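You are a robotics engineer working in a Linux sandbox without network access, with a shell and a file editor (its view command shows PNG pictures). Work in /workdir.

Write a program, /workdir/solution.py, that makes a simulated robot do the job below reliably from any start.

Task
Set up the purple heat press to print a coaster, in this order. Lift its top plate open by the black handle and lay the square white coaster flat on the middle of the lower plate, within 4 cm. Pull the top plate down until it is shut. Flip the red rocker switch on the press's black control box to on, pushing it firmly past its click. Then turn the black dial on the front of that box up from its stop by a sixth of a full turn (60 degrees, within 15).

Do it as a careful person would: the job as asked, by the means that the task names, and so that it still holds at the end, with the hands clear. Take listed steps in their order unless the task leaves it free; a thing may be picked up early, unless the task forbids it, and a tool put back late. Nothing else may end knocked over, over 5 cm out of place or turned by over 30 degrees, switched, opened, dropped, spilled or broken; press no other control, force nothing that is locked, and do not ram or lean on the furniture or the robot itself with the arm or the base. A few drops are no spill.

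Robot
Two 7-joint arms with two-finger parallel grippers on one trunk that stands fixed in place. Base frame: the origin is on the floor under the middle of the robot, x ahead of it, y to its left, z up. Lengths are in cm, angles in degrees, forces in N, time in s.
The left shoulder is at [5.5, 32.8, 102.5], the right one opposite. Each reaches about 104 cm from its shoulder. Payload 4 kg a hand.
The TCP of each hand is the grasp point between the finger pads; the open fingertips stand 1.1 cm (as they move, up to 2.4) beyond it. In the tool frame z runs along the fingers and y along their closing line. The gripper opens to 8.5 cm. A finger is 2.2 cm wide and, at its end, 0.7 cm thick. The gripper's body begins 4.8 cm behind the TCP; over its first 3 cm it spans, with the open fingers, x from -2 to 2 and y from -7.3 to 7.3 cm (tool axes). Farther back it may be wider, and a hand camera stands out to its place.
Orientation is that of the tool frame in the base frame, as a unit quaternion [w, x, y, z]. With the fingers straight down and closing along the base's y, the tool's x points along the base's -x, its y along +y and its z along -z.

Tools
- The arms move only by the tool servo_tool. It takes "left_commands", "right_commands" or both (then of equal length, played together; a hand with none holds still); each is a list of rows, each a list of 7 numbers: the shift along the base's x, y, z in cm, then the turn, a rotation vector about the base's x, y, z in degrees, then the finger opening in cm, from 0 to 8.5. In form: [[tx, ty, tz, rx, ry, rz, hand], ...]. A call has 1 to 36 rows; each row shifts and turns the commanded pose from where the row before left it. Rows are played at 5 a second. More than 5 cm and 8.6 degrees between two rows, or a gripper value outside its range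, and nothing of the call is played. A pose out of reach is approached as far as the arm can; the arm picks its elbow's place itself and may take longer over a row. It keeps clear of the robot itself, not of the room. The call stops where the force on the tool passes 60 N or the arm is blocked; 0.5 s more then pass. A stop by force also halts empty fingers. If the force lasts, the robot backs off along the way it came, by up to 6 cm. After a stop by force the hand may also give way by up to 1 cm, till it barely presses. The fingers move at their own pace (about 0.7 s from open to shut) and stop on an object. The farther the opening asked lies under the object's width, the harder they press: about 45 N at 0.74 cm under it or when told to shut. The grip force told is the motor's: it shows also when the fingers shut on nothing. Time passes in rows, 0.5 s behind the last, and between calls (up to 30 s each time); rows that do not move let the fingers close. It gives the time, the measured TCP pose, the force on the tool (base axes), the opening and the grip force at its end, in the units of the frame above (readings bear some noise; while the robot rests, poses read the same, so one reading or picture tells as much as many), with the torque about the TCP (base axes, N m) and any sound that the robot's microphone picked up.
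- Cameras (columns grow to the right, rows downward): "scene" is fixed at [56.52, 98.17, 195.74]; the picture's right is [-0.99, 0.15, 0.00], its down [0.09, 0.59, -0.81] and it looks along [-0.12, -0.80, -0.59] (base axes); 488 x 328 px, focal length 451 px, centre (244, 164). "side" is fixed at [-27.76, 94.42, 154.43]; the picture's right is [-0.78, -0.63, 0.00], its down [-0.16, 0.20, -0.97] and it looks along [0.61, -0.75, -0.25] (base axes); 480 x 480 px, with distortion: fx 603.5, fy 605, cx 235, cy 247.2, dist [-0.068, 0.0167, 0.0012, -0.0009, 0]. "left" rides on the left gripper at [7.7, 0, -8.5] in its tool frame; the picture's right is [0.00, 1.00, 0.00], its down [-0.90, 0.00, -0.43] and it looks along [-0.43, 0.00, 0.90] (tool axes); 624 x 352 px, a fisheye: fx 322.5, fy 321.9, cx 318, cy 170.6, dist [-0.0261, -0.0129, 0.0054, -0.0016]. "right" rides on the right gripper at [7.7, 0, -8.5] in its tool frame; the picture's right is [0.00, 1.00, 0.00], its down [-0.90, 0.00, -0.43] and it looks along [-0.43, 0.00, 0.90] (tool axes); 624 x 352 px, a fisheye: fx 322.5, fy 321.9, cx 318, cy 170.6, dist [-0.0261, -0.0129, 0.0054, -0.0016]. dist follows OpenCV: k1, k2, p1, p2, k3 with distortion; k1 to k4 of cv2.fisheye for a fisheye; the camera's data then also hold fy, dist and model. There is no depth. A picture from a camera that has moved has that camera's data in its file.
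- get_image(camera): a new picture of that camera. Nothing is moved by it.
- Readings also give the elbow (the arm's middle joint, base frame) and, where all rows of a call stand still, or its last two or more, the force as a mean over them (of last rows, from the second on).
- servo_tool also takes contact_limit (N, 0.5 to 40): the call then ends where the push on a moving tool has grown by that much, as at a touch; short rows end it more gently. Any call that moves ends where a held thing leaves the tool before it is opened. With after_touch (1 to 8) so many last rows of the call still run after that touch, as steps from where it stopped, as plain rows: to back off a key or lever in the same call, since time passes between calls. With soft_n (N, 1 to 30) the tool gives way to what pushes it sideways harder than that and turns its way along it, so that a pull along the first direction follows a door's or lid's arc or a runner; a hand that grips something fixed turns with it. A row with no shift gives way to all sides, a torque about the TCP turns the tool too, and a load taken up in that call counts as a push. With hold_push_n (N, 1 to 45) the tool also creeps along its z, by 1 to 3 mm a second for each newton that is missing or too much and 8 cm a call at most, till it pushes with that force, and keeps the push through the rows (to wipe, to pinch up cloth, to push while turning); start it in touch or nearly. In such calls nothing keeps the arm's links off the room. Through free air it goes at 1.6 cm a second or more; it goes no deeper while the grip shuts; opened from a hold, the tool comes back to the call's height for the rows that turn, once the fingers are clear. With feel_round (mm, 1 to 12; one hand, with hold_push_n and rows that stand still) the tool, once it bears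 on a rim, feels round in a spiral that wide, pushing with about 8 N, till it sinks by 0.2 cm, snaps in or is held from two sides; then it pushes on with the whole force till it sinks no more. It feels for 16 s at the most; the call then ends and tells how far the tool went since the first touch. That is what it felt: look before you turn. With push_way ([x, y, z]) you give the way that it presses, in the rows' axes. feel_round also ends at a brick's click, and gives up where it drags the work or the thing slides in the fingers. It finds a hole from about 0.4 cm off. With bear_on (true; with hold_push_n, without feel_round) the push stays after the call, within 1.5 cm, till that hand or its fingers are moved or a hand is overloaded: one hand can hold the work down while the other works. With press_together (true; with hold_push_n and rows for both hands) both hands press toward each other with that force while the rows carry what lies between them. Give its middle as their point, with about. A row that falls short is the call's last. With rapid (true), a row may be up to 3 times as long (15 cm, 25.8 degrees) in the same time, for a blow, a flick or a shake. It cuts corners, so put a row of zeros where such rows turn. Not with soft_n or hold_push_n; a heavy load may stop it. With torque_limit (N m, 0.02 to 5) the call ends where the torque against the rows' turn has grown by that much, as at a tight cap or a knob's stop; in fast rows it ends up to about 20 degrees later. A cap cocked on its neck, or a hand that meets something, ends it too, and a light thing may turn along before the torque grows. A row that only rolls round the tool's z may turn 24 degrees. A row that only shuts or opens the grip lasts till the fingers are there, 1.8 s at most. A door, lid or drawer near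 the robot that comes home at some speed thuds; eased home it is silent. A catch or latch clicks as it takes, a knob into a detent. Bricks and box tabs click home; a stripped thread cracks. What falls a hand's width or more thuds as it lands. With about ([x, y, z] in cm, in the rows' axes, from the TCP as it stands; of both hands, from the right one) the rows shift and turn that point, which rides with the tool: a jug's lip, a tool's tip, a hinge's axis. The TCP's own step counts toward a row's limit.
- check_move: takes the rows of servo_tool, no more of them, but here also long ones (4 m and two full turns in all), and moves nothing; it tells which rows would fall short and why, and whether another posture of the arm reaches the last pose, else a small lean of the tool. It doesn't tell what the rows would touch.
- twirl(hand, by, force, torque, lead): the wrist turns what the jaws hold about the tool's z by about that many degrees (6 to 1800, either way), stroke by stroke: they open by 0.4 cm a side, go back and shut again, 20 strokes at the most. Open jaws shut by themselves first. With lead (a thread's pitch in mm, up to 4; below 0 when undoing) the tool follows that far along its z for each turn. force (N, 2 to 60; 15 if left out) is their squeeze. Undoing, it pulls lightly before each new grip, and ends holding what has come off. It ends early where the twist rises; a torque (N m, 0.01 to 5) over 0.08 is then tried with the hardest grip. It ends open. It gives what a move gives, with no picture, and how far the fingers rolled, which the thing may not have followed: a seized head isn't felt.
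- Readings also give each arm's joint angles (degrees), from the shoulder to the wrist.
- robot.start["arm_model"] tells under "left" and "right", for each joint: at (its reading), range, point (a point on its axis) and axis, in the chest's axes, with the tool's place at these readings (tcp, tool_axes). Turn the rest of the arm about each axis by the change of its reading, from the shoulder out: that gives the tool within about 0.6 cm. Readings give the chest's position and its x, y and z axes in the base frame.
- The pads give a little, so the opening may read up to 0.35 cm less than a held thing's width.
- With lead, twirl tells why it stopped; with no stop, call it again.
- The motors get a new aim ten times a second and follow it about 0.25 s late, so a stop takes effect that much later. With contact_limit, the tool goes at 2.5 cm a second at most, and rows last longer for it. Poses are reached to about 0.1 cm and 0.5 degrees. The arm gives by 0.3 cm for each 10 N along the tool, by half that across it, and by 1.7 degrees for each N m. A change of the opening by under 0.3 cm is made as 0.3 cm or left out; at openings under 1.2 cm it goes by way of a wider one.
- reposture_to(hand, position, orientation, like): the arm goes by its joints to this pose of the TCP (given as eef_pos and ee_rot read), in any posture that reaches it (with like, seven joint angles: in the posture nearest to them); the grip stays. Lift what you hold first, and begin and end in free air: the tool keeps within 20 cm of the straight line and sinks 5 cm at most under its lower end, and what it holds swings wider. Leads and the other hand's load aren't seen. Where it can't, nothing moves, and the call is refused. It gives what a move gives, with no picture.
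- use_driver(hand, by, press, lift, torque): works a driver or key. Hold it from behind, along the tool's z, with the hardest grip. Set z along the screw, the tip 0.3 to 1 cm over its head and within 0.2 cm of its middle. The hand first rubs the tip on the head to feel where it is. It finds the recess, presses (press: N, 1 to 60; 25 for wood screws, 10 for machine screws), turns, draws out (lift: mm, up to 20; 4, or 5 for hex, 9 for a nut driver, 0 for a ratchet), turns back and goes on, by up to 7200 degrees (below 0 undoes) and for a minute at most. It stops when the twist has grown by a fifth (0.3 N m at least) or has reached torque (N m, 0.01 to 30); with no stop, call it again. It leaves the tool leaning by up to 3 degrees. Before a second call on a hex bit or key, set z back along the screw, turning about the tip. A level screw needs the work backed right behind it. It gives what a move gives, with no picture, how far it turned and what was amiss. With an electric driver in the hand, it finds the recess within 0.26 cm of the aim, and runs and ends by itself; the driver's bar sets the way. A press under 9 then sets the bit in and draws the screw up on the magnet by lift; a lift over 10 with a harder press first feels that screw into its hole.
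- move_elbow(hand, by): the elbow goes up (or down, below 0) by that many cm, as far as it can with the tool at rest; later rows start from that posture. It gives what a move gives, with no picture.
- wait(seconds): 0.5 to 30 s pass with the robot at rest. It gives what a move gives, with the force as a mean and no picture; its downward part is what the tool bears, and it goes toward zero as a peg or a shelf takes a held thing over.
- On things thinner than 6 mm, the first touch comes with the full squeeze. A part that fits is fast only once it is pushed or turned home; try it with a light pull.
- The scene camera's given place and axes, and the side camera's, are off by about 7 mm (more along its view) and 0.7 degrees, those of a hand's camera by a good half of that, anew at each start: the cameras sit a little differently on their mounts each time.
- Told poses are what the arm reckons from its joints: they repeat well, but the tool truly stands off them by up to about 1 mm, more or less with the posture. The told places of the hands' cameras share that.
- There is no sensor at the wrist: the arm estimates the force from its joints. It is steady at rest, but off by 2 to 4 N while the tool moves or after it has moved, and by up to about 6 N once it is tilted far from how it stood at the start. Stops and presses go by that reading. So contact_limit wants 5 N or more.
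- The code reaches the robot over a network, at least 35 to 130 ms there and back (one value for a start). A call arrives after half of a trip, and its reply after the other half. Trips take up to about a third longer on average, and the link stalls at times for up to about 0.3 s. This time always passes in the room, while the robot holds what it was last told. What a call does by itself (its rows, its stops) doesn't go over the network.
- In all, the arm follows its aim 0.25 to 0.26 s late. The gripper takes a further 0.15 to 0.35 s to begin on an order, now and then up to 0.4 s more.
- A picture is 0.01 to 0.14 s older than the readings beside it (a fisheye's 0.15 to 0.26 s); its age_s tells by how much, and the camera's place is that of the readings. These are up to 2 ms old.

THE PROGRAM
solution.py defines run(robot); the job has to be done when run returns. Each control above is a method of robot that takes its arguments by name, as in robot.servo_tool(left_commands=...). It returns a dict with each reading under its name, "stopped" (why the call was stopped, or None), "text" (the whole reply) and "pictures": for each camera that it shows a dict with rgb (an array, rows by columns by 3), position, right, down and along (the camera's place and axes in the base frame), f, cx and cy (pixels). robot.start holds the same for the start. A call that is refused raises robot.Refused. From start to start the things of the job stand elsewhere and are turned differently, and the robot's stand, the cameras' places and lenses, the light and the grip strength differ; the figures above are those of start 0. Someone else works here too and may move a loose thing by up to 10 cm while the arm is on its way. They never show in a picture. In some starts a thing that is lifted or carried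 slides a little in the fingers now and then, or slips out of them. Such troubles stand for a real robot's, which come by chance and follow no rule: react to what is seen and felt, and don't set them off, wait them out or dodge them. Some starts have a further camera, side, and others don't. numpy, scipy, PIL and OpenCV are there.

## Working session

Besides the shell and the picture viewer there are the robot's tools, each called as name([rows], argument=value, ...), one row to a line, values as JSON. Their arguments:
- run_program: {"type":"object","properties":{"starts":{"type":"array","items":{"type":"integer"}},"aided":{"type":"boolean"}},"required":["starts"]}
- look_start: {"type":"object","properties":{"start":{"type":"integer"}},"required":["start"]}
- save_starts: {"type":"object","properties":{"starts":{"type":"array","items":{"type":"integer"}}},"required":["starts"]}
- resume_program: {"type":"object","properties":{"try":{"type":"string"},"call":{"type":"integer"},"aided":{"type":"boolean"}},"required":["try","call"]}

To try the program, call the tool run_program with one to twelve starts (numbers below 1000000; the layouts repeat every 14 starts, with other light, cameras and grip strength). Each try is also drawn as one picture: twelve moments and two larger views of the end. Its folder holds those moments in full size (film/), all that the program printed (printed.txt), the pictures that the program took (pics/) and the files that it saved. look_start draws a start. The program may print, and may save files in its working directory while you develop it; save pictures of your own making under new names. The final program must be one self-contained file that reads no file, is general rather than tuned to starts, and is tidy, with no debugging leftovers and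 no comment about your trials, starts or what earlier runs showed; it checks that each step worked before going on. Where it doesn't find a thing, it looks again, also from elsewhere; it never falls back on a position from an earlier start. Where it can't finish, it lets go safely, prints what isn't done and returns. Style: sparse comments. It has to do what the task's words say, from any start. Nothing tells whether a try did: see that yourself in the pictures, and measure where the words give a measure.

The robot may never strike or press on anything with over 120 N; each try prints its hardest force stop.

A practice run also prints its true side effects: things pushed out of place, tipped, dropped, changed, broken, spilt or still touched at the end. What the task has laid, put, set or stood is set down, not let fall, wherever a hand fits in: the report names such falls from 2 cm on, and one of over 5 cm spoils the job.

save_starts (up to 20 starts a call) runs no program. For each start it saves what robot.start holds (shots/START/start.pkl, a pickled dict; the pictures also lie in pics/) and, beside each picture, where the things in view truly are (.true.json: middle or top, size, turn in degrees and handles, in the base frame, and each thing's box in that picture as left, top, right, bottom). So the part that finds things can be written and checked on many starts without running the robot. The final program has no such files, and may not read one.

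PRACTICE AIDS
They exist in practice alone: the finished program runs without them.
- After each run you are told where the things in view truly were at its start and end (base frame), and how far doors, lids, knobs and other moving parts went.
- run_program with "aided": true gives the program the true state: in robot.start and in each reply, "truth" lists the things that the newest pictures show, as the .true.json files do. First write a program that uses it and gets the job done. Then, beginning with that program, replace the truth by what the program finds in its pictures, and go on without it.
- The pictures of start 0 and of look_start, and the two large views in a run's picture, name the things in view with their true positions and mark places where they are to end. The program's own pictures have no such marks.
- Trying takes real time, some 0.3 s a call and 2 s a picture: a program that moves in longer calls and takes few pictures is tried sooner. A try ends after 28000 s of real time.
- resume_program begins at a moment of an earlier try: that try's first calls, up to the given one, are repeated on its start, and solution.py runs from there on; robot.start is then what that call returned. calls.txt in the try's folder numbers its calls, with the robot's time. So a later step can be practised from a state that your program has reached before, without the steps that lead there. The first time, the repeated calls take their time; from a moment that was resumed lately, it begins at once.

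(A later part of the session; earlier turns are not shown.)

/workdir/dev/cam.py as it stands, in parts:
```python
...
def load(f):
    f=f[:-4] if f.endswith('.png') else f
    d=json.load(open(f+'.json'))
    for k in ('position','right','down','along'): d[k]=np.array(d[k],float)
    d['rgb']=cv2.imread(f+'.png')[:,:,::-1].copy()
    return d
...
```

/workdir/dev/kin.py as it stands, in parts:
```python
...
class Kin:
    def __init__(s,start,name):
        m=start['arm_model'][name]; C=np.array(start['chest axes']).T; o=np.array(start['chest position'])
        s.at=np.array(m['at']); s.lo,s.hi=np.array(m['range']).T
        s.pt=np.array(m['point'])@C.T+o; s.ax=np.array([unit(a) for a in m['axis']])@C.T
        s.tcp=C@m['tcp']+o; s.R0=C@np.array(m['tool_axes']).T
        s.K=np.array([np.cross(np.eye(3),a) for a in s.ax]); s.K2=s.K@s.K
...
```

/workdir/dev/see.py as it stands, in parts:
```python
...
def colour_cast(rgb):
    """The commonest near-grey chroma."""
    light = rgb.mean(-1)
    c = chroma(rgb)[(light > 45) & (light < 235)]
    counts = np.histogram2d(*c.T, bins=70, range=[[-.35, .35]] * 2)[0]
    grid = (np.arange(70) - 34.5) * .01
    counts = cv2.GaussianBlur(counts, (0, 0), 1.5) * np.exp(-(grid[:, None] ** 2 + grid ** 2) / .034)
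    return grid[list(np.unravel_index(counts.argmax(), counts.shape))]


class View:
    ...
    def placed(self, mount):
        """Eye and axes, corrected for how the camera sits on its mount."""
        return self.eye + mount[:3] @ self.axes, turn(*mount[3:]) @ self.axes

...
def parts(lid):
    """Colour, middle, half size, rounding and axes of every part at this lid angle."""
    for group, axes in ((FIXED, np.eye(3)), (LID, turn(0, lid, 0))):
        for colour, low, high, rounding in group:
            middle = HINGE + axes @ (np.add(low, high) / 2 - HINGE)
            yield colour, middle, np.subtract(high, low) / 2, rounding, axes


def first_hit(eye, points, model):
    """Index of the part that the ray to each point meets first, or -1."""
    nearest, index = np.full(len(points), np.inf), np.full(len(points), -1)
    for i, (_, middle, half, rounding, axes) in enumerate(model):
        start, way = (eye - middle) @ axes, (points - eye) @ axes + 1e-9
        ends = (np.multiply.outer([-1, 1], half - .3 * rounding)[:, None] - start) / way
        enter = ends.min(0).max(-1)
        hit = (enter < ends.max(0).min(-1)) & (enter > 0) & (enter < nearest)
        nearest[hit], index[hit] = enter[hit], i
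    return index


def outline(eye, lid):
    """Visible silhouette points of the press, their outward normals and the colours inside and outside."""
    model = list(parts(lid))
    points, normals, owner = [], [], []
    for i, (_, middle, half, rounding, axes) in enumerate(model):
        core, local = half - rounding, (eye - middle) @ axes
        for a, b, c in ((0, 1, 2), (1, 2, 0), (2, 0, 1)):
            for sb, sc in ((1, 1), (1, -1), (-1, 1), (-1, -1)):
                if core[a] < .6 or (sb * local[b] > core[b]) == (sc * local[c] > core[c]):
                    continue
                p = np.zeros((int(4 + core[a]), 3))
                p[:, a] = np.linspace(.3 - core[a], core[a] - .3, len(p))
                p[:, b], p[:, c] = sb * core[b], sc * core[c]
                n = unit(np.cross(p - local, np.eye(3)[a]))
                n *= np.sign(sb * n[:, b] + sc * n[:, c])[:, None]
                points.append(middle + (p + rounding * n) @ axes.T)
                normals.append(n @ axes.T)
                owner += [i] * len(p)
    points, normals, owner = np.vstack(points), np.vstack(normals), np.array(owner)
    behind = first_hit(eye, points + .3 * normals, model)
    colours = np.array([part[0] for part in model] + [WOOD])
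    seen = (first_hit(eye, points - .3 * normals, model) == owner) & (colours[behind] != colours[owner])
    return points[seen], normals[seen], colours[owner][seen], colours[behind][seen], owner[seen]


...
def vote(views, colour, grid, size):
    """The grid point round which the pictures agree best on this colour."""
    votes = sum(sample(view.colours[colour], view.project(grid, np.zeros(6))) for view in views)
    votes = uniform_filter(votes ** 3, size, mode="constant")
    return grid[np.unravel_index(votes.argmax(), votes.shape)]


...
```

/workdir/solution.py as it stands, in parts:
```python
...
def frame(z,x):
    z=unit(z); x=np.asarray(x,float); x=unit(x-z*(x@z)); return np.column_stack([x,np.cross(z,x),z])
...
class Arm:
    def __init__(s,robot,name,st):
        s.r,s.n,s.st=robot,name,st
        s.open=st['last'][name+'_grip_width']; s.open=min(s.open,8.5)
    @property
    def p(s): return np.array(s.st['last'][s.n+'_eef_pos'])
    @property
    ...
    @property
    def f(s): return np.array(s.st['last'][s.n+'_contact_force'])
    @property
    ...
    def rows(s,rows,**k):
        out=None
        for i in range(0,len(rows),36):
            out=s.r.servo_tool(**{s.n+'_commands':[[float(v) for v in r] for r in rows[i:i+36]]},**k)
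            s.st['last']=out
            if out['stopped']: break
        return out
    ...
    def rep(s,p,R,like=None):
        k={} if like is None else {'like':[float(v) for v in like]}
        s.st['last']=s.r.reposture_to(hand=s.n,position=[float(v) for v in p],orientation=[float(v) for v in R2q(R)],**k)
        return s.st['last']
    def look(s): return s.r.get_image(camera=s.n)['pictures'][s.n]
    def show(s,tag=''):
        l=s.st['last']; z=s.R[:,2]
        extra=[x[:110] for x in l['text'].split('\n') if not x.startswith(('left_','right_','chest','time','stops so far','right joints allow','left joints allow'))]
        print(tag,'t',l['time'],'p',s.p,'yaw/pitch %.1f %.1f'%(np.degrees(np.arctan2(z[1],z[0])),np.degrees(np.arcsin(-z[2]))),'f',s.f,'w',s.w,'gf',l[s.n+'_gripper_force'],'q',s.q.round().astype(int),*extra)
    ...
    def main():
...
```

View /workdir/view/b.png

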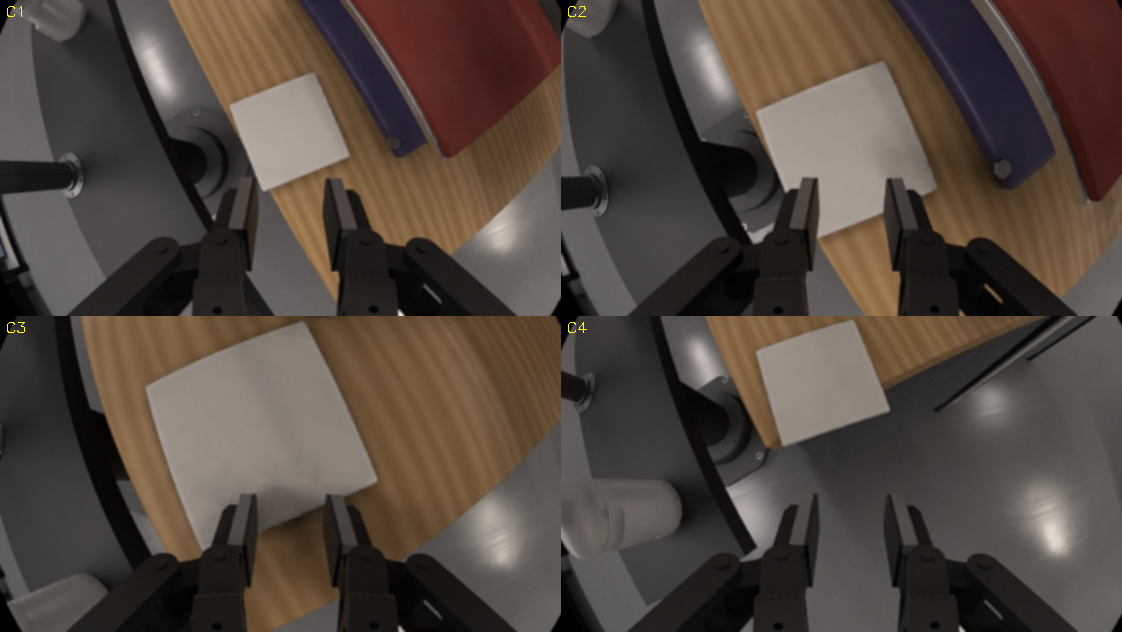

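```bash
cd /workdir/dev
cat > main.py <<'E'
"""Load the heat press with the coaster, shut it, switch it on and set its dial."""
import cv2
import numpy as np
from scipy.ndimage import map_coordinates, uniform_filter
from scipy.optimize import least_squares
from scipy.spatial.transform import Rotation

# Colours as (log R/G, log B/G) after white balance.
GREY, WOOD, PURPLE, RED, YELLOW, BLUE = range(6)
CHROMA = np.array([[0, 0], [.22, -.35], [.08, .34], [.75, -.03], [.1, -.95], [-.4, .35]])

# The press in its own frame: origin on the bench under the middle of the lower plate, x to the back.
# Its parts are rounded boxes: colour, low corner, high corner, rounding.
FIXED_PARTS = [
    (PURPLE, (-13.85, -13.9, 0), (21, 13.9, 2), .3),
    (GREY, (-12.85, -14.7, 6.9), (12.9, 14.7, 8.15), .1),
    (RED, (-12.75, -14.8, 8.15), (12.8, 14.8, 9.2), .1),
    (GREY, (-7.9, 17, 0), (12, 28.9, 9.9), .5),
    (RED, (-8.65, 18.7, 2.5), (-7.9, 20.25, 5.1), .1),
    (RED, (-8, 18.5, 6.7), (-7.9, 27.45, 8.5), .05),
]
LID_PARTS = [
    (GREY, (-12.7, -14.7, 9.2), (13, 14.7, 11), .1),
    (PURPLE, (-12.9, -14.95, 11), (12.9, 14.9, 13.45), .6),
    (PURPLE, (-3, -4.1, 13.4), (18, 4.1, 16), .6),
    (YELLOW, (-9.7, -13.05, 13.45), (-6.25, -5, 13.55), .05),
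    (GREY, (-11.1, -8, 20.4), (-8.9, 8, 22.6), 1.1),
    (GREY, (-11, -9, 12.3), (-9, -7, 22), 1),
    (GREY, (-11, 7, 12.3), (-9, 9, 22), 1),
]
HINGE = np.array([18, 0, 12.5])
HANDLE = np.array([-10, 0, 21.5])
LABEL = np.array([-8, -9, 13.5])
ROCKER = np.array([-8.8, 19.5, 2.8])
DIAL = np.array([-10.3, 25.2, 3.8])
LID_OPEN = 50
PLATE_TOP, PLATE_SIDE = 9.2, -14.8
COASTER_SIDE, COASTER_THICKNESS = 9.5, .5
LANE = -21.3  # x at which the coaster passes the foot of the press at any turn
EDGE_MARGIN = 1.6  # how far the overhanging coaster's middle stays on the bench

UPPER_ARM, FOREARM, WRIST_TO_TCP, TCP_TO_TIP = 42.08, 31.44, 30.95, 2.35
UP = np.array([0, 0, 1.])


class Failed(Exception):
    """A step that could not be finished."""


def unit(v):
    return v / np.linalg.norm(v, axis=-1, keepdims=True)


def turn(x, y, z):
    return Rotation.from_rotvec([x, y, z], degrees=True).as_matrix()


def turn_between(start, end):
    return Rotation.from_matrix(end @ start.T).as_rotvec(degrees=True)


def tool(heading, pitch, roll=0):
    """Tool axes for fingers that point along this heading and this far down, camera on top."""
    return turn(0, 0, heading) @ turn(0, pitch, 0) @ turn(roll, 0, 0) @ [[0, 0, 1], [0, -1, 0], [1, 0, 0]]


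def grid(*ranges):
    return np.stack(np.meshgrid(*ranges, indexing="ij"), -1).squeeze()


def sample(image, pixels, outside=0.):
    return map_coordinates(image, [pixels[..., 1], pixels[..., 0]], order=1, cval=outside)


def chroma(rgb):
    smooth = cv2.GaussianBlur(rgb.astype(np.float32), (0, 0), .9) + 6
    return np.log(smooth[..., ::2] / smooth[..., 1:2])


def colour_cast(rgb):
    """The commonest near-grey chroma."""
    light = rgb.mean(-1)
    counts = np.histogram2d(*chroma(rgb)[(light > 45) & (light < 235)].T, bins=70, range=[[-.35, .35]] * 2)[0]
    values = (np.arange(70) - 34.5) * .01
    counts = cv2.GaussianBlur(counts, (0, 0), 1.5) * np.exp(-(values[:, None] ** 2 + values ** 2) / .034)
    return values[list(np.unravel_index(counts.argmax(), counts.shape))]


class View:
    """One hand camera picture with its colour classes and the lid angle that it shows."""

    def __init__(self, picture, side, cast, lid):
        self.lens, self.side, self.lid = picture, side, lid
        self.eye = np.array(picture["position"], float)
        self.axes = np.array([picture[key] for key in ("right", "down", "along")], float)
        rgb = picture["rgb"] * np.exp([-cast[0], 0, -cast[1]])
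        distance = ((chroma(rgb) - CHROMA[:, None, None]) ** 2).sum(-1)
        weight = np.exp((distance.min(0) - distance) / .03)
        self.colours = weight / weight.sum(0)
        self.channels = np.moveaxis(cv2.GaussianBlur(rgb, (0, 0), .6), -1, 0)
        self.whiteness = np.log(cv2.GaussianBlur(rgb, (0, 0), .8).min(-1) + 8)

    def placed(self, mount):
        """Eye and axes, corrected for how the camera sits on its mount."""
        return self.eye + mount[:3] @ self.axes, turn(*mount[3:]) @ self.axes

    def project(self, points, mount):
        eye, axes = self.placed(mount)
        local = (points - eye) @ axes.T
        off_axis = np.hypot(local[..., 0], local[..., 1]) + 1e-9
        angle = np.minimum(np.arctan2(off_axis, local[..., 2]), 1.5)
        scale = angle * np.polyval([*self.lens["dist"][::-1], 1], angle ** 2) / off_axis
        focal, centre = [self.lens["f"], self.lens["fy"]], [self.lens["cx"], self.lens["cy"]]
        return local[..., :2] * scale[..., None] * focal + centre


def parts(lid):
    """Colour, middle, half size, rounding and axes of every part at this lid angle."""
    for group, axes in ((FIXED_PARTS, np.eye(3)), (LID_PARTS, turn(0, lid, 0))):
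        for colour, low, high, rounding in group:
            middle = HINGE + axes @ (np.add(low, high) / 2 - HINGE)
            yield colour, middle, np.subtract(high, low) / 2, rounding, axes


def first_hit(eye, points, model):
    """Index of the part that the ray to each point meets first, or -1."""
    nearest, index = np.full(len(points), np.inf), np.full(len(points), -1)
    for i, (_, middle, half, rounding, axes) in enumerate(model):
        start, way = (eye - middle) @ axes, (points - eye) @ axes + 1e-9
        ends = (np.multiply.outer([-1, 1], half - .3 * rounding)[:, None] - start) / way
        enter = ends.min(0).max(-1)
        hit = (enter < ends.max(0).min(-1)) & (enter > 0) & (enter < nearest)
        nearest[hit], index[hit] = enter[hit], i
    return index


def outline(eye, lid):
    """Visible silhouette points of the press, their outward normals and the colours inside and outside."""
    model = list(parts(lid))
    points, normals, owner = [], [], []
    for i, (_, middle, half, rounding, axes) in enumerate(model):
        core, local = half - rounding, (eye - middle) @ axes
        for a, b, c in ((0, 1, 2), (1, 2, 0), (2, 0, 1)):
            for sign_b, sign_c in ((1, 1), (1, -1), (-1, 1), (-1, -1)):
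                if core[a] < .6 or (sign_b * local[b] > core[b]) == (sign_c * local[c] > core[c]):
                    continue
                edge = np.zeros((int(4 + core[a]), 3))
                edge[:, a] = np.linspace(.3 - core[a], core[a] - .3, len(edge))
                edge[:, b], edge[:, c] = sign_b * core[b], sign_c * core[c]
                normal = unit(np.cross(edge - local, np.eye(3)[a]))
                normal *= np.sign(sign_b * normal[:, b] + sign_c * normal[:, c])[:, None]
                points.append(middle + (edge + rounding * normal) @ axes.T)
                normals.append(normal @ axes.T)
                owner += [i] * len(edge)
    points, normals = np.vstack(points), np.vstack(normals)
    colours = np.array([part[0] for part in model] + [WOOD])
    inside, outside = colours[owner], colours[first_hit(eye, points + .3 * normals, model)]
    seen = (first_hit(eye, points - .3 * normals, model) == owner) & (inside != outside)
    return points[seen], normals[seen], inside[seen], outside[seen]


def match_edges(view, pixels, across, inside, outside, reach):
    """For each outline pixel, the nearby place where its two colours meet, and whether there is one."""
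    steps = np.arange(-reach - 4, reach + 4.1, .5)
    lines = pixels[:, None] + steps[:, None] * across[:, None]
    sums = np.cumsum([sample(image, lines) for image in view.colours], -1)
    means = (sums[..., 6:] - sums[..., :-6]) / 6
    each = np.arange(len(pixels))
    score = (means[inside, each, :-10] + means[outside, each, 10:]) / 2
    slope = sum(np.diff(sample(image, lines, np.nan))[:, 8:-7] ** 2 for image in view.channels)
    steps = steps[8:-8] + .25
    best = (score - .15 * np.abs(steps) / reach).argmax(1)
    shift = steps[best]
    for _ in range(4):
        weight = slope * np.exp(-(steps - shift[:, None]) ** 2 / 4) + 1e-9
        shift = weight @ steps / weight.sum(1)
    return pixels + shift[:, None] * across, (score[each, best] > .8) & np.isfinite(shift)


def vote(views, colour, points, size):
    """The grid point round which the pictures agree best on this colour."""
    votes = sum(sample(view.colours[colour], view.project(points, np.zeros(6))) for view in views)
    votes = uniform_filter(votes ** 3, size, mode="constant")
    return points[np.unravel_index(votes.argmax(), votes.shape)]


class Press:
    """The press's frame, fitted to the hand pictures together with both cameras' mounts."""

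    def __init__(self):
        self.state = np.zeros(16)  # x, y, z, yaw, left mount, right mount
        self.views = []

    @property
    def axes(self):
        return turn(0, 0, self.state[3])

    def to_base(self, points):
        return points @ self.axes.T + self.state[:3]

    def from_base(self, points):
        return (points - self.state[:3]) @ self.axes

    def mount(self, view):
        return self.state[4:10] if view.side == "left" else self.state[10:]

    def pixels(self, view, points):
        return view.project(self.to_base(points), self.mount(view))

    def edges(self, view, reach):
        points, normals, inside, outside = outline(self.from_base(view.placed(self.mount(view))[0]), view.lid)
        pixels = self.pixels(view, points)
        across = unit(self.pixels(view, points + .1 * normals) - pixels + 1e-9)
        found, good = match_edges(view, pixels, across, inside, outside, reach)
        return points[good], found[good], across[good]

    def agreement(self, view):
        points, found, _ = self.edges(view, 3)
        return np.exp(-((self.pixels(view, points) - found) ** 2).sum(1) / 4).sum()

    def fit(self, reaches):
        for reach in reaches:
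            edges = [self.edges(view, reach) for view in self.views]

            def misfit(state):
                self.state = state
                errors = np.concatenate([((self.pixels(view, points) - found) * across).sum(1)
                                         for view, (points, found, across) in zip(self.views, edges)])
                return np.r_[errors / (1 + (errors * 4 / reach) ** 2) ** .25 / 2, state[4:] / .3]

            self.state = least_squares(misfit, self.state, max_nfev=6).x

    def refine(self, *views):
        self.views += views
        self.fit([6, 4])

    def search(self, views):
        """Find the purple body, then its yellow label, then the turn at which the edges fit best."""
        body = vote(views, PURPLE, grid(np.r_[30:120:2.], np.r_[-60:60:2.], np.r_[70:130:2.]), (15, 17, 5))
        label = vote(views, YELLOW, body + grid(np.r_[-36:16:.7], np.r_[-30:30:.7], np.r_[-12:24:.7]), (5, 9, 3))
        self.views, fits = list(views), []
        for yaw in range(-45, 46, 15):
            self.state = np.r_[label - turn(0, 0, yaw) @ LABEL, yaw, np.zeros(12)]
            self.fit([14, 8, 4])
            fits.append((sorted(map(self.agreement, views))[-2], self.state))
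        second_best_view, state = max(fits, key=lambda fit: fit[0])
        self.state = state if second_best_view > 55 else np.zeros(16)
        return self.state.any()

    def lid_angle(self, view):
        def agreement_at(angle):
            view.lid = angle
            return self.agreement(view)

        rough = max(range(0, LID_OPEN + 3, 2), key=agreement_at)
        view.lid = max(rough + np.r_[-1.5:1.6:.5], key=agreement_at)
        return view.lid

    def bench_edge(self, view):
        """y of the bench's edge to the right of the press, or None."""
        points = grid(np.r_[LANE - 4:LANE + 12:.5], np.r_[-50:PLATE_SIDE:.05], 0)
        wood = sample(view.colours[WOOD], self.pixels(view, points)).mean(0)
        step = np.convolve(wood, np.repeat([1, -1], 20) / 20, "valid")
        return points[0, step.argmax() + 20, 1] if step.max() > .45 else None

    def best_square(self, view, low, high, floor):
        """The best bright coaster-sized square on a level area: the share of its outline seen, and its middle."""
        cell, margin = .2, 40
        points = grid(*(np.r_[a - cell * margin:b + cell * margin:cell] for a, b in zip(low, high)),
                      floor + COASTER_THICKNESS / 2)
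        pixels = self.pixels(view, points)
        white = cv2.GaussianBlur(sample(view.whiteness, pixels, np.nan), (0, 0), 1.3)
        slope = np.nan_to_num(np.dstack(np.gradient(white)))
        grey = np.minimum(1.5 * cv2.GaussianBlur(sample(view.colours[GREY], pixels), (0, 0), 7), 1)
        best = 0
        for yaw in range(0, 90, 3):
            score = 0
            for side in range(4):
                out, along = turn(0, 0, yaw + 90 * side)[:2, :2].T
                edge = np.tanh(np.maximum(-slope @ out - 1.5 * np.abs(slope @ along), 0) / .05)
                spots = (out + np.linspace(-.9, .9, 40)[:, None] * along) * COASTER_SIDE / 2 / cell
                line = np.zeros((2 * margin + 1, 2 * margin + 1))
                np.add.at(line, tuple(np.rint(spots.T).astype(int) + margin), 1 / 160)
                score += cv2.filter2D(edge, -1, line)
            best = np.maximum(best, (score * grey)[margin:-margin, margin:-margin])
        return best.max(), points[margin:, margin:][np.unravel_index(best.argmax(), best.shape)]

    def coaster(self, view):
        """The coaster's middle, on the bench or on the lower plate, or None."""
        score, middle = max(self.best_square(view, (-32, -36), (18, 46), 0),
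                            self.best_square(view, (-14, -16), (14, 16), PLATE_TOP), key=lambda found: found[0])
        return middle if score > .7 else None

    def coaster_near(self, view, expected, reach):
        """The middle of the partly hidden coaster, if it lies near the expected place, or None."""
        score, middle = self.best_square(view, expected[:2] - 5, expected[:2] + 5, expected[2] - COASTER_THICKNESS / 2)
        return middle if score > .4 and np.linalg.norm(middle - expected) < reach else None

    def display_lit(self, view):
        pixels = self.pixels(view, grid(-8, np.r_[19:27:.1], np.r_[6.9:8.3:.1]))
        return np.percentile(sample(view.channels[0] - view.channels[1], pixels), 92) > 70


class Hand:
    """One arm, commanded in the press's frame."""

    def __init__(self, robot, side, press):
        self.robot, self.side, self.press = robot, side, press
        self.mirror = 1 if side == "right" else -1
        self.shoulder = np.add(robot.start["chest position"], [6, -33 * self.mirror, 0])
        self.reply, self.opening, self.cast, self.clicks = robot.start, 8.5, None, 0

    @property
    def position(self):
        return self.press.from_base(np.array(self.reply[self.side + "_eef_pos"]))

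    @property
    def axes(self):
        return self.press.axes.T @ Rotation.from_quat(np.roll(self.reply[self.side + "_ee_rot"], -1)).as_matrix()

    @property
    def force(self):
        return self.reply[self.side + "_contact_force"] @ self.press.axes

    @property
    def width(self):
        return self.reply[self.side + "_grip_width"]

    def look(self, lid):
        picture = self.robot.get_image(camera=self.side)["pictures"][self.side]
        if self.cast is None:
            self.cast = colour_cast(picture["rgb"])
        return View(picture, self.side, self.cast, lid)

    def follow(self, poses, step=3., **options):
        """Play the steps from each pose to the next. False if the move was stopped."""
        rows = []
        for (start, start_axes), (end, end_axes) in zip(poses, poses[1:]):
            shift, twist = self.press.axes @ (end - start), self.press.axes @ turn_between(start_axes, end_axes)
            count = 1 + int(max(np.linalg.norm(shift) / step, np.linalg.norm(twist) / 7))
            rows += [[*(shift / count).tolist(), *(twist / count).tolist(), self.opening]] * count
        for first in range(0, len(rows), 36):
            self.reply = self.robot.servo_tool(**{self.side + "_commands": rows[first:first + 36]}, **options)
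            self.clicks += "heard: click" in self.reply["text"]
            if self.reply["stopped"]:
                return False
        return True

    def move(self, *points, axes=None, **options):
        """Go through the points in straight lines. False if the move was stopped or fell short."""
        axes = self.axes if axes is None else axes
        poses = [(self.position, self.axes)] + [(np.asarray(point, float), axes) for point in points]
        return self.follow(poses, **options) and np.linalg.norm(self.position - points[-1]) < 1.5

    def grip(self, opening):
        self.opening = opening
        self.move(self.position)

    def withdraw(self, distance):
        return self.move(self.position - distance * self.axes[:, 2], step=2)

    def wrist(self, position, axes):
        return self.press.to_base(position - WRIST_TO_TCP * axes[:, 2]) - self.shoulder

    def steepest(self, position, pitch, axes_at):
        """The tool axes, at this pitch or a flatter one, that keep the wrist well within reach."""
        while pitch > 20 and np.linalg.norm(self.wrist(position, axes_at(pitch))) > 70:
            pitch -= .25
        return axes_at(pitch)

    def posture(self, position, axes):
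        """Joint angles for this pose with the elbow straight above the line from shoulder to wrist."""
        wrist = self.wrist(position, axes)
        span = np.clip(np.linalg.norm(wrist), 25, UPPER_ARM + FOREARM - .5)
        heading = np.degrees(np.arctan2(wrist[1], wrist[0]))
        bend = np.degrees(np.arccos((span ** 2 - UPPER_ARM ** 2 - FOREARM ** 2) / (2 * UPPER_ARM * FOREARM)))
        lean = np.degrees(np.arctan2(np.hypot(*wrist[:2]), wrist[2])
                          - np.arccos((span ** 2 + UPPER_ARM ** 2 - FOREARM ** 2) / (2 * UPPER_ARM * span)))
        forearm = turn(0, 0, heading) @ turn(0, lean + bend, 0)
        a, b, c = Rotation.from_matrix(forearm.T @ self.press.axes @ axes @ turn(0, 0, 180)).as_euler("ZYZ", True)
        return np.array([self.mirror * heading, lean, 0, bend, -self.mirror * a, b, -self.mirror * c])

    def travel(self, position, axes):
        """Go through free air to a pose, in a posture that leaves the joints room."""
        position = np.array(position, float)
        try:
            self.reply = self.robot.reposture_to(
                hand=self.side, position=self.press.to_base(position).tolist(),
                orientation=np.roll(Rotation.from_matrix(self.press.axes @ axes).as_quat(), 1).tolist(),
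                like=self.posture(position, axes).tolist())
        except self.robot.Refused:
            self.move(position, axes=axes)
        if np.linalg.norm(self.position - position) > 2:
            raise Failed(f"the {self.side} hand did not get where it was sent")


def handle_at(angle):
    return HINGE + turn(0, angle, 0) @ (HANDLE - HINGE)


class Job:
    """The right hand works the lid and the coaster while the left one watches; the left works the controls."""

    def __init__(self, robot):
        self.press = Press()
        self.left, self.right = Hand(robot, "left", self.press), Hand(robot, "right", self.press)
        self.lid, self.bench_edge = 0., None

    def park_left(self):
        self.left.travel((-24, 48, 36), tool(-58, 6))

    def park_right(self):
        self.right.travel((-24, -27, 38), tool(35, 24))

    def watch(self):
        view = self.left.look(self.lid)
        self.lid = self.press.lid_angle(view)
        return view

    def survey(self):
        for hand in (self.left, self.right):
            hand.move(hand.position + [-2, 0, 15])
        views = []
        for height, heading in ((128, 38), (136, 15), (136, 60)):
            for hand in (self.left, self.right):
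                hand.travel((38, -34 * hand.mirror, height), tool(heading * hand.mirror, 24))
                views.append(hand.look(0))
            if self.press.search(views):
                break
        else:
            raise Failed("the press was not found")
        self.left.travel((-20, 34, 26), tool(-40, 42))
        self.press.refine(self.left.look(0))
        self.park_left()
        for position, axes in (((-22, -22, 32), tool(40, 36)), ((-26, -20, 30), tool(-10, 55))):
            self.right.travel(position, axes)
            view = self.right.look(0)
            self.press.refine(view)
            self.bench_edge = self.press.bench_edge(view)
            if self.bench_edge is not None:
                return
        raise Failed("there is no bench edge at which to pick up the coaster")

    def handle_axes(self, angle):
        return self.right.steepest(handle_at(max(angle, 8)), 78 - .6 * max(angle, 8),
                                   lambda pitch: tool(0, pitch) @ turn(8, 0, 0) @ turn(0, 0, 90))

    def clear_of_handle(self, angle):
        share = angle / LID_OPEN
        return handle_at(angle) - (14 - 6 * share) * self.handle_axes(angle)[:, 2] - [3 + 9 * share, 0, 0]

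    def take_handle(self):
        hand, axes = self.right, self.handle_axes(self.lid)
        hand.grip(5.5)
        hand.travel(self.clear_of_handle(self.lid), axes)
        self.press.refine(hand.look(self.lid))
        bar, inward = handle_at(self.lid), axes[:, 2]
        if hand.move(bar - 6 * inward, axes=axes) and hand.move(bar + .5 * inward, axes=axes, contact_limit=15):
            hand.grip(0)
        return 1.7 < hand.width < 2.8

    def swing_lid(self, goal):
        stops = np.r_[-4:9:.5, 9:LID_OPEN:1.5, LID_OPEN]
        stops = stops[(stops - self.lid) * (stops - goal) <= 0]
        angles = [self.lid, *sorted(stops, reverse=goal < self.lid)]
        if self.right.follow([(handle_at(angle), self.handle_axes(angle)) for angle in angles]):
            self.lid = goal
            return True
        return False

    def leave_handle(self):
        self.right.grip(5)
        self.right.withdraw(6)
        self.watch()
        self.right.move(self.clear_of_handle(self.lid))

    def open_lid(self):
        for _ in range(4):
            if self.take_handle():
                self.swing_lid(LID_OPEN)
            self.leave_handle()
            if self.lid > LID_OPEN - 5:
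                self.right.grip(3)
                self.right.travel((-28, -12, 28), tool(45, 45))
                self.press.refine(self.right.look(self.lid))
                return
        raise Failed("the top plate would not open")

    def find_coaster(self):
        elsewhere = [((-26, -34, 22), tool(60, 50)), ((-28, -12, 28), tool(45, 45)), ((-29, 10, 24), tool(50, 55)),
                     ((-26, -34, 26), tool(35, 35)), ((-12, -40, 24), tool(70, 40))]
        for hand, pose in [(self.right, None), (self.left, None)] + [(self.right, pose) for pose in elsewhere]:
            if pose:
                hand.travel(*pose)
            middle = self.press.coaster(hand.look(self.lid))
            if middle is not None:
                return middle
        raise Failed("the coaster was not found")

    def slide(self, middle, stops, axes, hover):
        """Press two fingertips on the coaster and slide it through the stops, as long as it is seen to follow."""
        hand = self.right
        above = UP * COASTER_THICKNESS / 2 - axes @ [-1.1, 0, TCP_TO_TIP] + [0, .5, 0]
        hand.travel(middle + above + hover, axes)
        middle = self.press.coaster_near(hand.look(self.lid), middle, 3)
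        if middle is None:
            return
        touch = middle + above
        if hand.move(touch + 4 * UP, axes=axes):
            hand.move(touch - UP, step=.3, contact_limit=6)
        if hand.reply["stopped"]:
            for stop in stops:
                middle = self.press.coaster_near(hand.look(self.lid), (hand.position - above) * [1, 1, 0] + middle * UP, 1.3)
                if middle is None:
                    break
                here = hand.position
                way = [(here + shift, axes) for shift in (0, 0, 0, 0, np.r_[stop - middle[:2], 0])]
                if not hand.follow(way, step=1.4, hold_push_n=8, push_way=[0, 0, -1]):
                    break
        hand.move(hand.position + 2 * UP, hand.position + .8 * np.array(hover))

    def slide_to_edge(self, middle):
        goal = self.bench_edge + EDGE_MARGIN
        first, last = max(middle[1], goal + 3), goal + 3
        stops = [(LANE, y) for y in np.linspace(first, last, 1 + int(np.ceil((first - last) / 16)))] + [(LANE, goal)]
        axes = self.right.steepest(middle, 62, lambda pitch: tool(60, pitch))
        self.slide(middle, np.array(stops), axes, (-3, -5, 14))

    def carry(self, middle):
        """Pinch the overhanging coaster and lay it on the side of the lower plate."""
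        hand, axes = self.right, tool(65, 0, 90)
        inward = axes[:, 2]
        grasp = middle - inward * ((middle[1] - self.bench_edge + 1) / inward[1] + TCP_TO_TIP)
        hand.travel(grasp - 7 * inward + 8 * UP, axes)
        if hand.move(grasp - 6 * inward, axes=axes) and not hand.move(grasp, axes=axes, step=1, contact_limit=8):
            hand.withdraw(.4)
        hand.grip(0)
        grasp = hand.position
        beside = np.array([-6, grasp[1] + 4, PLATE_TOP + 3])
        rest = np.array([-6, PLATE_SIDE - 1 - TCP_TO_TIP * inward[1], PLATE_TOP + COASTER_THICKNESS / 2])
        way = [grasp + 2 * UP, grasp + [0, 4, 4.5], beside - [6, 0, 0], rest + 2.5 * UP]
        if self.holds_coaster():
            if hand.move(*way, axes=axes, step=2) and self.holds_coaster():
                hand.move(rest - UP, step=.25, contact_limit=5)
            elif self.holds_coaster():
                hand.move(hand.position + 2 * UP, *way[1::-1], step=2)
                hand.move(grasp - UP, step=.25, contact_limit=5)
        hand.grip(3)
        hand.withdraw(7)
        hand.move(hand.position + [-2, 0, 7])
        hand.travel((-10, -27, 21), tool(55, 40))

    def holds_coaster(self):
        return .25 < self.right.width < .9

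    def place_coaster(self):
        for _ in range(14):
            middle = self.find_coaster()
            if middle[2] > PLATE_TOP:
                if np.hypot(*middle[:2]) < 1.5:
                    self.right.move((-20, -10, 22))
                    return
                self.slide(middle, np.zeros((1, 2)), tool(55, 40), (-7, -8, 9))
            elif abs(middle[1] - self.bench_edge - EDGE_MARGIN) < .6 and abs(middle[0] - LANE) < 2:
                self.carry(middle)
            else:
                self.slide_to_edge(middle)
        raise Failed("the coaster did not get to the middle of the lower plate")

    def coaster_centred(self):
        return self.press.coaster_near(self.left.look(self.lid), UP * (PLATE_TOP + COASTER_THICKNESS / 2), 3) is not None

    def shut_lid(self):
        for _ in range(4):
            held, clicks = self.take_handle(), self.right.clicks
            if self.lid > LID_OPEN - 5 and not self.coaster_centred():
                self.leave_handle()
                self.place_coaster()
                continue
            if held and self.swing_lid(-1.5):
                while self.right.clicks == clicks and self.right.force[2] < 40 and self.lid > -4:
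                    if not self.swing_lid(self.lid - .5):
                        break
            self.leave_handle()
            if self.lid <= 1.5:
                self.park_right()
                return
        raise Failed("the top plate would not shut")

    def face_controls(self):
        self.left.travel((-18, 28, 17), tool(-25, 42))
        return self.left.look(self.lid)

    def switch_on(self):
        hand, axes = self.left, turn(-25, 0, 0) @ tool(0, 75)
        hand.travel((-16, 22, 20), tool(0, 55, -70))
        self.press.refine(hand.look(self.lid))
        hand.grip(0)
        self.press.refine(self.face_controls())
        for lower in (0, .3, -.3):
            touch = ROCKER - lower * UP - axes @ [1.1, 0, TCP_TO_TIP]
            before, clicks = touch - [1.2, 0, 0], hand.clicks
            hand.move(before - 12 * axes[:, 2], axes=axes, step=2)
            if hand.move(before, axes=axes, contact_limit=10):
                unloaded = hand.force[0]
                hand.move(touch + [.8, 0, 0], step=.15, contact_limit=5)
                for _ in range(12):
                    if unloaded - hand.force[0] > (12 if hand.clicks > clicks else 42):
                        break
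                    if not hand.move(hand.position + [.15, 0, 0], step=.1):
                        break
                hand.move(before, step=1)
            hand.withdraw(12)
            if self.press.display_lit(self.face_controls()):
                return
        raise Failed("the display did not light up")

    def set_dial(self):
        # At its stop the dial's fin leans 60 degrees left: it is set when the flat grip on it stands upright.
        hand, upright = self.left, tool(0, 78)
        axes, depth = turn(-45, 0, 0) @ upright, 0
        for _ in range(4):
            fin = DIAL + [depth, 0, 0]
            grasp = fin - 1.3 * axes[:, 2]
            hand.grip(3.4)
            hand.move(grasp - 10 * axes[:, 2] + [0, -2, 3], grasp - 4 * axes[:, 2], axes=axes, step=1.5)
            if hand.move(grasp, axes=axes, step=.7, contact_limit=10):
                hand.grip(0)
            if .5 < hand.width < 1.1:
                offset, gripped = hand.position - fin, hand.axes
                hand.follow([(fin + turn(a, 0, 0) @ offset, turn(a, 0, 0) @ gripped) for a in range(0, 46, 5)])
            done = .5 < hand.width < 1.1 and abs(turn_between(upright, hand.axes)[0]) < 5
            depth += -.35 if hand.width > 1.1 else .35 if hand.width < .5 else 0
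            hand.grip(3.4)
            hand.withdraw(12)
            lit = self.press.display_lit(self.face_controls())
            if done and lit:
                self.park_left()
                return
        raise Failed("the dial did not turn with the fingers")

    def let_go(self):
        for hand in (self.right, self.left):
            if hand.opening == 0:
                hand.grip(4)
                hand.withdraw(8)


def run(robot):
    job = Job(robot)
    steps = [("find the press", job.survey), ("open the top plate", job.open_lid),
             ("lay the coaster on the lower plate", job.place_coaster), ("shut the top plate", job.shut_lid),
             ("switch the press on", job.switch_on), ("turn the dial", job.set_dial)]
    for index, (_, step) in enumerate(steps):
        try:
            step()
        except (Failed, robot.Refused) as error:
            job.let_go()
            print(f"Stopped: {error}. Not done: {'; '.join(name for name, _ in steps[index:])}.")
            return
    print("The coaster is in the shut press, the switch is on and the dial is set.")
E
cat > wrap.py <<'E'


# ---- development logging ----
import sys, pickle, traceback
_run = run
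def run(robot):
    np.set_printoptions(precision=2, suppress=True, linewidth=220)
    f = open('log.txt', 'w', buffering=1)
    S = {'job': None, 'n': 0}; pics = {}
    def log(*a): print(*a, file=f)
    def where():
        return '/'.join([fr.name for fr in traceback.extract_stack() if hasattr(Job, fr.name) and fr.name != '__init__'][-2:])
    class Proxy:
        start, Refused = robot.start, robot.Refused
        def __getattr__(s, name):
            def call(**k):
                S['n'] += 1
                try: o = getattr(robot, name)(**k)
                except robot.Refused as e:
                    log(S['n'], where(), name, 'REFUSED', str(e)[:200]); raise
                P = S['job'].press
                if name == 'get_image':
                    p = dict(o['pictures'][k['camera']]); p['side'] = k['camera']; p['lid'] = S['job'].lid; p['where'] = where()
                    p['state'] = P.state.copy(); p['truth'] = o.get('truth'); pics[str(S['n'])] = p
                    log(S['n'], where(), 'PIC', k['camera']); return o
                n = k.get('hand') or ('left' if 'left_commands' in k else 'right')
                extra = [x[:90] for x in o['text'].split('\n') if not x.startswith(('left_', 'right_', 'chest', 'time', 'stops so far', 'right joints allow', 'left joints allow'))]
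                log(S['n'], where(), n[0], name[:3], 't%.0f' % o['time'], P.from_base(np.array(o[n + '_eef_pos'])), 'f', np.round(o[n + '_contact_force']).astype(int), 'w', o[n + '_grip_width'],
                    'q', np.round(o[n + '_joint angles']).astype(int), *extra)
                return o
            return call
    init = Job.__init__
    def jinit(s, r): init(s, r); S['job'] = s
    saved = {(Job, '__init__'): init}; Job.__init__ = jinit
    def spy(cls, name, show):
        fn = getattr(cls, name); saved[cls, name] = fn
        def g(s, *a, **k):
            r = fn(s, *a, **k); log('     ', name, show(s, r, a)); return r
        setattr(cls, name, g)
    spy(Press, 'refine', lambda s, r, a: (s.state[:4], round(s.agreement(a[0]))))
    spy(Press, 'search', lambda s, r, a: (s.state[:4], [round(s.agreement(v)) for v in a[0]]))
    spy(Press, 'best_square', lambda s, r, a: '%.2f %s' % r)
    for nm in ('lid_angle', 'bench_edge', 'display_lit'): spy(Press, nm, lambda s, r, a: r)
    try: _run(Proxy())
    except Exception: traceback.print_exc(file=f); traceback.print_exc(limit=-2, file=sys.stdout)
    for (cls, name), fn in saved.items(): setattr(cls, name, fn)
    pickle.dump({'pics': pics, 'state': S['job'].press.state, 'views': [(v.lens['position'], v.lid) for v in S['job'].press.views]}, open('data.pkl', 'wb'))
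    print('calls', S['n'], 'press', S['job'].press.state[:4])
E
cat main.py wrap.py > ../solution.py; python3 - <<'E'
import pickle,numpy as np,time
from main import *
np.set_printoptions(precision=2,suppress=True)
for r in ['013_start10','013_start12','013_start16']:
    d=pickle.load(open(f'../runs/{r}/data.pkl','rb')); p=d['pics']
    cast={s:colour_cast(p[k]['rgb']) for s,k in (('left','LO'),('right','RO'))}
    V=lambda k,lid=0: View(p[k],p[k]['side'],cast[p[k]['side']],lid)
    P=Press(); print(P.search([V('LO'),V('RO')]),P.state[:4],[P.agreement(v) for v in P.views])
    P.refine(V('L1'),V('R1')); print('edge',[P.bench_edge(V(k)) for k in ('R1','R3','C1','C3')],'lid',[P.lid_angle(V(k)) for k in ('LO','H1','H2','R3')])
    t=time.time(); print(P.coaster(V('R3')),P.coaster(V('D3')),time.time()-t,[P.display_lit(V(k)) for k in ('L3','L4','L5')])
    for k in ('L3','L4','L5'):
        v=V(k); print(np.percentile(sample(v.channels[0]-v.channels[1],P.pixels(v,grid(-8, np.r_[19:27:.1], np.r_[6.9:8.3:.1]))),92).round(),end=' ')
    print()
E
```

```text
True [ 62.24 -15.35  90.15   0.11] [np.float64(162.2786765621895), np.float64(108.23462980541169)]
edge [np.float64(-28.100000000001245), None, np.float64(-27.700000000001268), np.float64(-18.100000000001813)] lid [np.float64(0.0), np.float64(48.0), np.float64(-0.5), np.float64(33.5)]
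[-18.8  -12.6    0.25] [0.4  0.2  9.45] 2.2282135486602783 [np.False_, np.True_, np.True_]
7.0 113.0 111.0 
True [57.15 -9.92 90.1  -0.02] [np.float64(161.02177213588635), np.float64(105.50920632006786)]
edge [np.float64(-28.050000000001248), None, None, np.float64(-27.50000000000128)] lid [np.float64(0.0), np.float64(48.0), np.float64(41.0), np.float64(33.5)]
[-22.2   -5.6    0.25] [ 0.2  -0.    9.45] 2.3083064556121826 [np.False_, np.True_, np.True_]
9.0 118.0 114.0 
True [76.75 -9.69 90.01  0.05] [np.float64(171.82309652981135), np.float64(137.06951167453317)]
edge [np.float64(-27.950000000001253), None, None, np.float64(-27.800000000001262)] lid [np.float64(0.0), np.float64(52.0), np.float64(2.5), np.float64(33.0)]
[-20.8   13.6    0.25] [-0.2  -0.4   9.45] 2.326169013977051 [np.False_, np.True_, np.True_]
12.0 110.0 112.0 
```

```bash
cd /workdir/dev; sed -i 's/pixels), 92) > 70/pixels), 92) > 50/' main.py; cat main.py wrap.py > ../solution.py
```

```text
(no output)
```

run_program(starts=[8,12], aided=true)

```text
start 8: the program ran to its end; ended at 260 s after 104 calls; force stops 0; side effects: none; picture: runs/014_start8/film.png
truly, at the start (base frame, cm): heat press top platen middle [58.4, -10.0, 102.4], turned to -0.0 degrees (shut 0.0, open 50.0); coaster blank middle [37.2, 12.4, 90.2], turned 140.0 degrees; heat press power switch middle [48.7, 9.5, 93.8], turned to -7.0 degrees (shut -7.0, open 7.0); heat press heat dial middle [48.0, 15.2, 93.8], turned to -0.0 degrees (shut 0.0, open 120.0); mug blank middle [37.0, 36.5, 94.8], turned -90.0 degrees; mug press jaw middle [51.9, 51.3, 97.0], turned to 80.0 degrees (shut 0.0, open 80.0); mug press heat dial middle [51.0, 60.2, 93.8], turned to -0.0 degrees (shut 0.0, open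 120.0); press bench middle drawer middle [46.8, 45.0, 75.3], slid to 0.0 (shut 0.0, open 37.4); press cloth middle [39.0, 70.0, 90.3], its own corners [[45.6, 63.4, 90.1], [45.7, 64.0, 90.3], [45.3, 63.9, 90.4], [44.9, 63.5, 90.6]], 27% lying open
truly, at the end (base frame, cm): heat press top platen middle [58.4, -10.0, 102.5], turned to 0.3 degrees (shut 0.0, open 50.0); coaster blank middle [56.8, -10.2, 99.4], turned 130.0 degrees; heat press power switch middle [48.7, 9.5, 93.8], turned to 7.0 degrees (shut -7.0, open 7.0); heat press heat dial middle [48.0, 15.2, 93.8], turned to 59.8 degrees (shut 0.0, open 120.0); mug blank middle [37.0, 36.5, 94.8], turned -90.0 degrees; mug press jaw middle [51.9, 51.3, 97.0], turned to 80.0 degrees (shut 0.0, open 80.0); mug press heat dial middle [51.0, 60.2, 93.8], turned to -0.0 degrees (shut 0.0, open 120.0)
truly, parts that move: heat press top platen turns from 0 (shut) to 50 (open) degrees: -0 at the start, -0 to 49.8 on the way, 0.3 at the end; heat press power switch turns from -7 (shut) to 7 (open) degrees: -7 at the start, -7 to 7 on the way, 7 at the end; heat press heat dial turns from 0 (shut) to 120 (open) degrees: -0 at the start, -0 to 59.8 on the way, 59.8 at the end; mug press jaw turns from 0 (shut) to 80 (open) degrees: 80 at the start, 80 to 80 on the way, 80 at the end; mug press heat dial turns from 0 (shut) to 120 (open) degrees: -0 at the start, -0 to -0 on the way, -0 at the end; press bench middle drawer slides from 0 (shut) to 374 (open) mm: 0 at the start, 0 to 0 on the way, 0 at the end; mug press power switch turns from -7 (shut) to 7 (open) degrees: -7 at the start, -7 to -7 on the way, -7 at the end
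The coaster is in the shut press, the switch is on and the dial is set.
calls 104 press [57.16 -9.94 89.95  0.24]

start 12: the program ran to its end; ended at 258 s after 102 calls; force stops 0; side effects: none; picture: runs/014_start12/film.png
truly, at the start (base frame, cm): heat press top platen middle [58.4, -10.0, 102.4], turned to -0.0 degrees (shut 0.0, open 50.0); coaster blank middle [34.8, -15.9, 90.2], turned 173.0 degrees; heat press power switch middle [48.7, 9.5, 93.8], turned to -7.0 degrees (shut -7.0, open 7.0); heat press heat dial middle [48.0, 15.2, 93.8], turned to -0.0 degrees (shut 0.0, open 120.0); mug blank middle [37.0, 37.0, 94.8], turned -90.0 degrees; mug press jaw middle [51.9, 51.3, 97.0], turned to 80.0 degrees (shut 0.0, open 80.0); mug press heat dial middle [51.0, 60.2, 93.8], turned to -0.0 degrees (shut 0.0, open 120.0); press bench middle drawer middle [46.8, 45.0, 75.3], slid to 0.0 (shut 0.0, open 37.4); press cloth middle [39.0, 70.0, 90.3], its own corners [[45.6, 63.4, 90.1], [45.7, 64.0, 90.3], [45.3, 63.9, 90.4], [44.9, 63.5, 90.6]], 27% lying open
truly, at the end (base frame, cm): heat press top platen middle [58.4, -10.0, 102.5], turned to 0.3 degrees (shut 0.0, open 50.0); coaster blank middle [57.3, -10.5, 99.4], turned 173.0 degrees; heat press power switch middle [48.7, 9.5, 93.8], turned to 7.0 degrees (shut -7.0, open 7.0); heat press heat dial middle [48.0, 15.2, 93.8], turned to 59.4 degrees (shut 0.0, open 120.0); mug blank middle [37.0, 37.0, 94.8], turned -90.0 degrees; mug press jaw middle [51.9, 51.3, 97.0], turned to 80.0 degrees (shut 0.0, open 80.0); mug press heat dial middle [51.0, 60.2, 93.8], turned to -0.0 degrees (shut 0.0, open 120.0)
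truly, parts that move: heat press top platen turns from 0 (shut) to 50 (open) degrees: -0 at the start, -0 to 49.5 on the way, 0.3 at the end; heat press power switch turns from -7 (shut) to 7 (open) degrees: -7 at the start, -7 to 7 on the way, 7 at the end; heat press heat dial turns from 0 (shut) to 120 (open) degrees: -0 at the start, -0 to 59.4 on the way, 59.4 at the end; mug press jaw turns from 0 (shut) to 80 (open) degrees: 80 at the start, 80 to 80 on the way, 80 at the end; mug press heat dial turns from 0 (shut) to 120 (open) degrees: -0 at the start, -0 to -0 on the way, -0 at the end; press bench middle drawer slides from 0 (shut) to 374 (open) mm: 0 at the start, 0 to 0 on the way, 0 at the end; mug press power switch turns from -7 (shut) to 7 (open) degrees: -7 at the start, -7 to -7 on the way, -7 at the end
The coaster is in the shut press, the switch is on and the dial is set.
calls 102 press [ 56.91 -10.06  89.99  -0.14]
```

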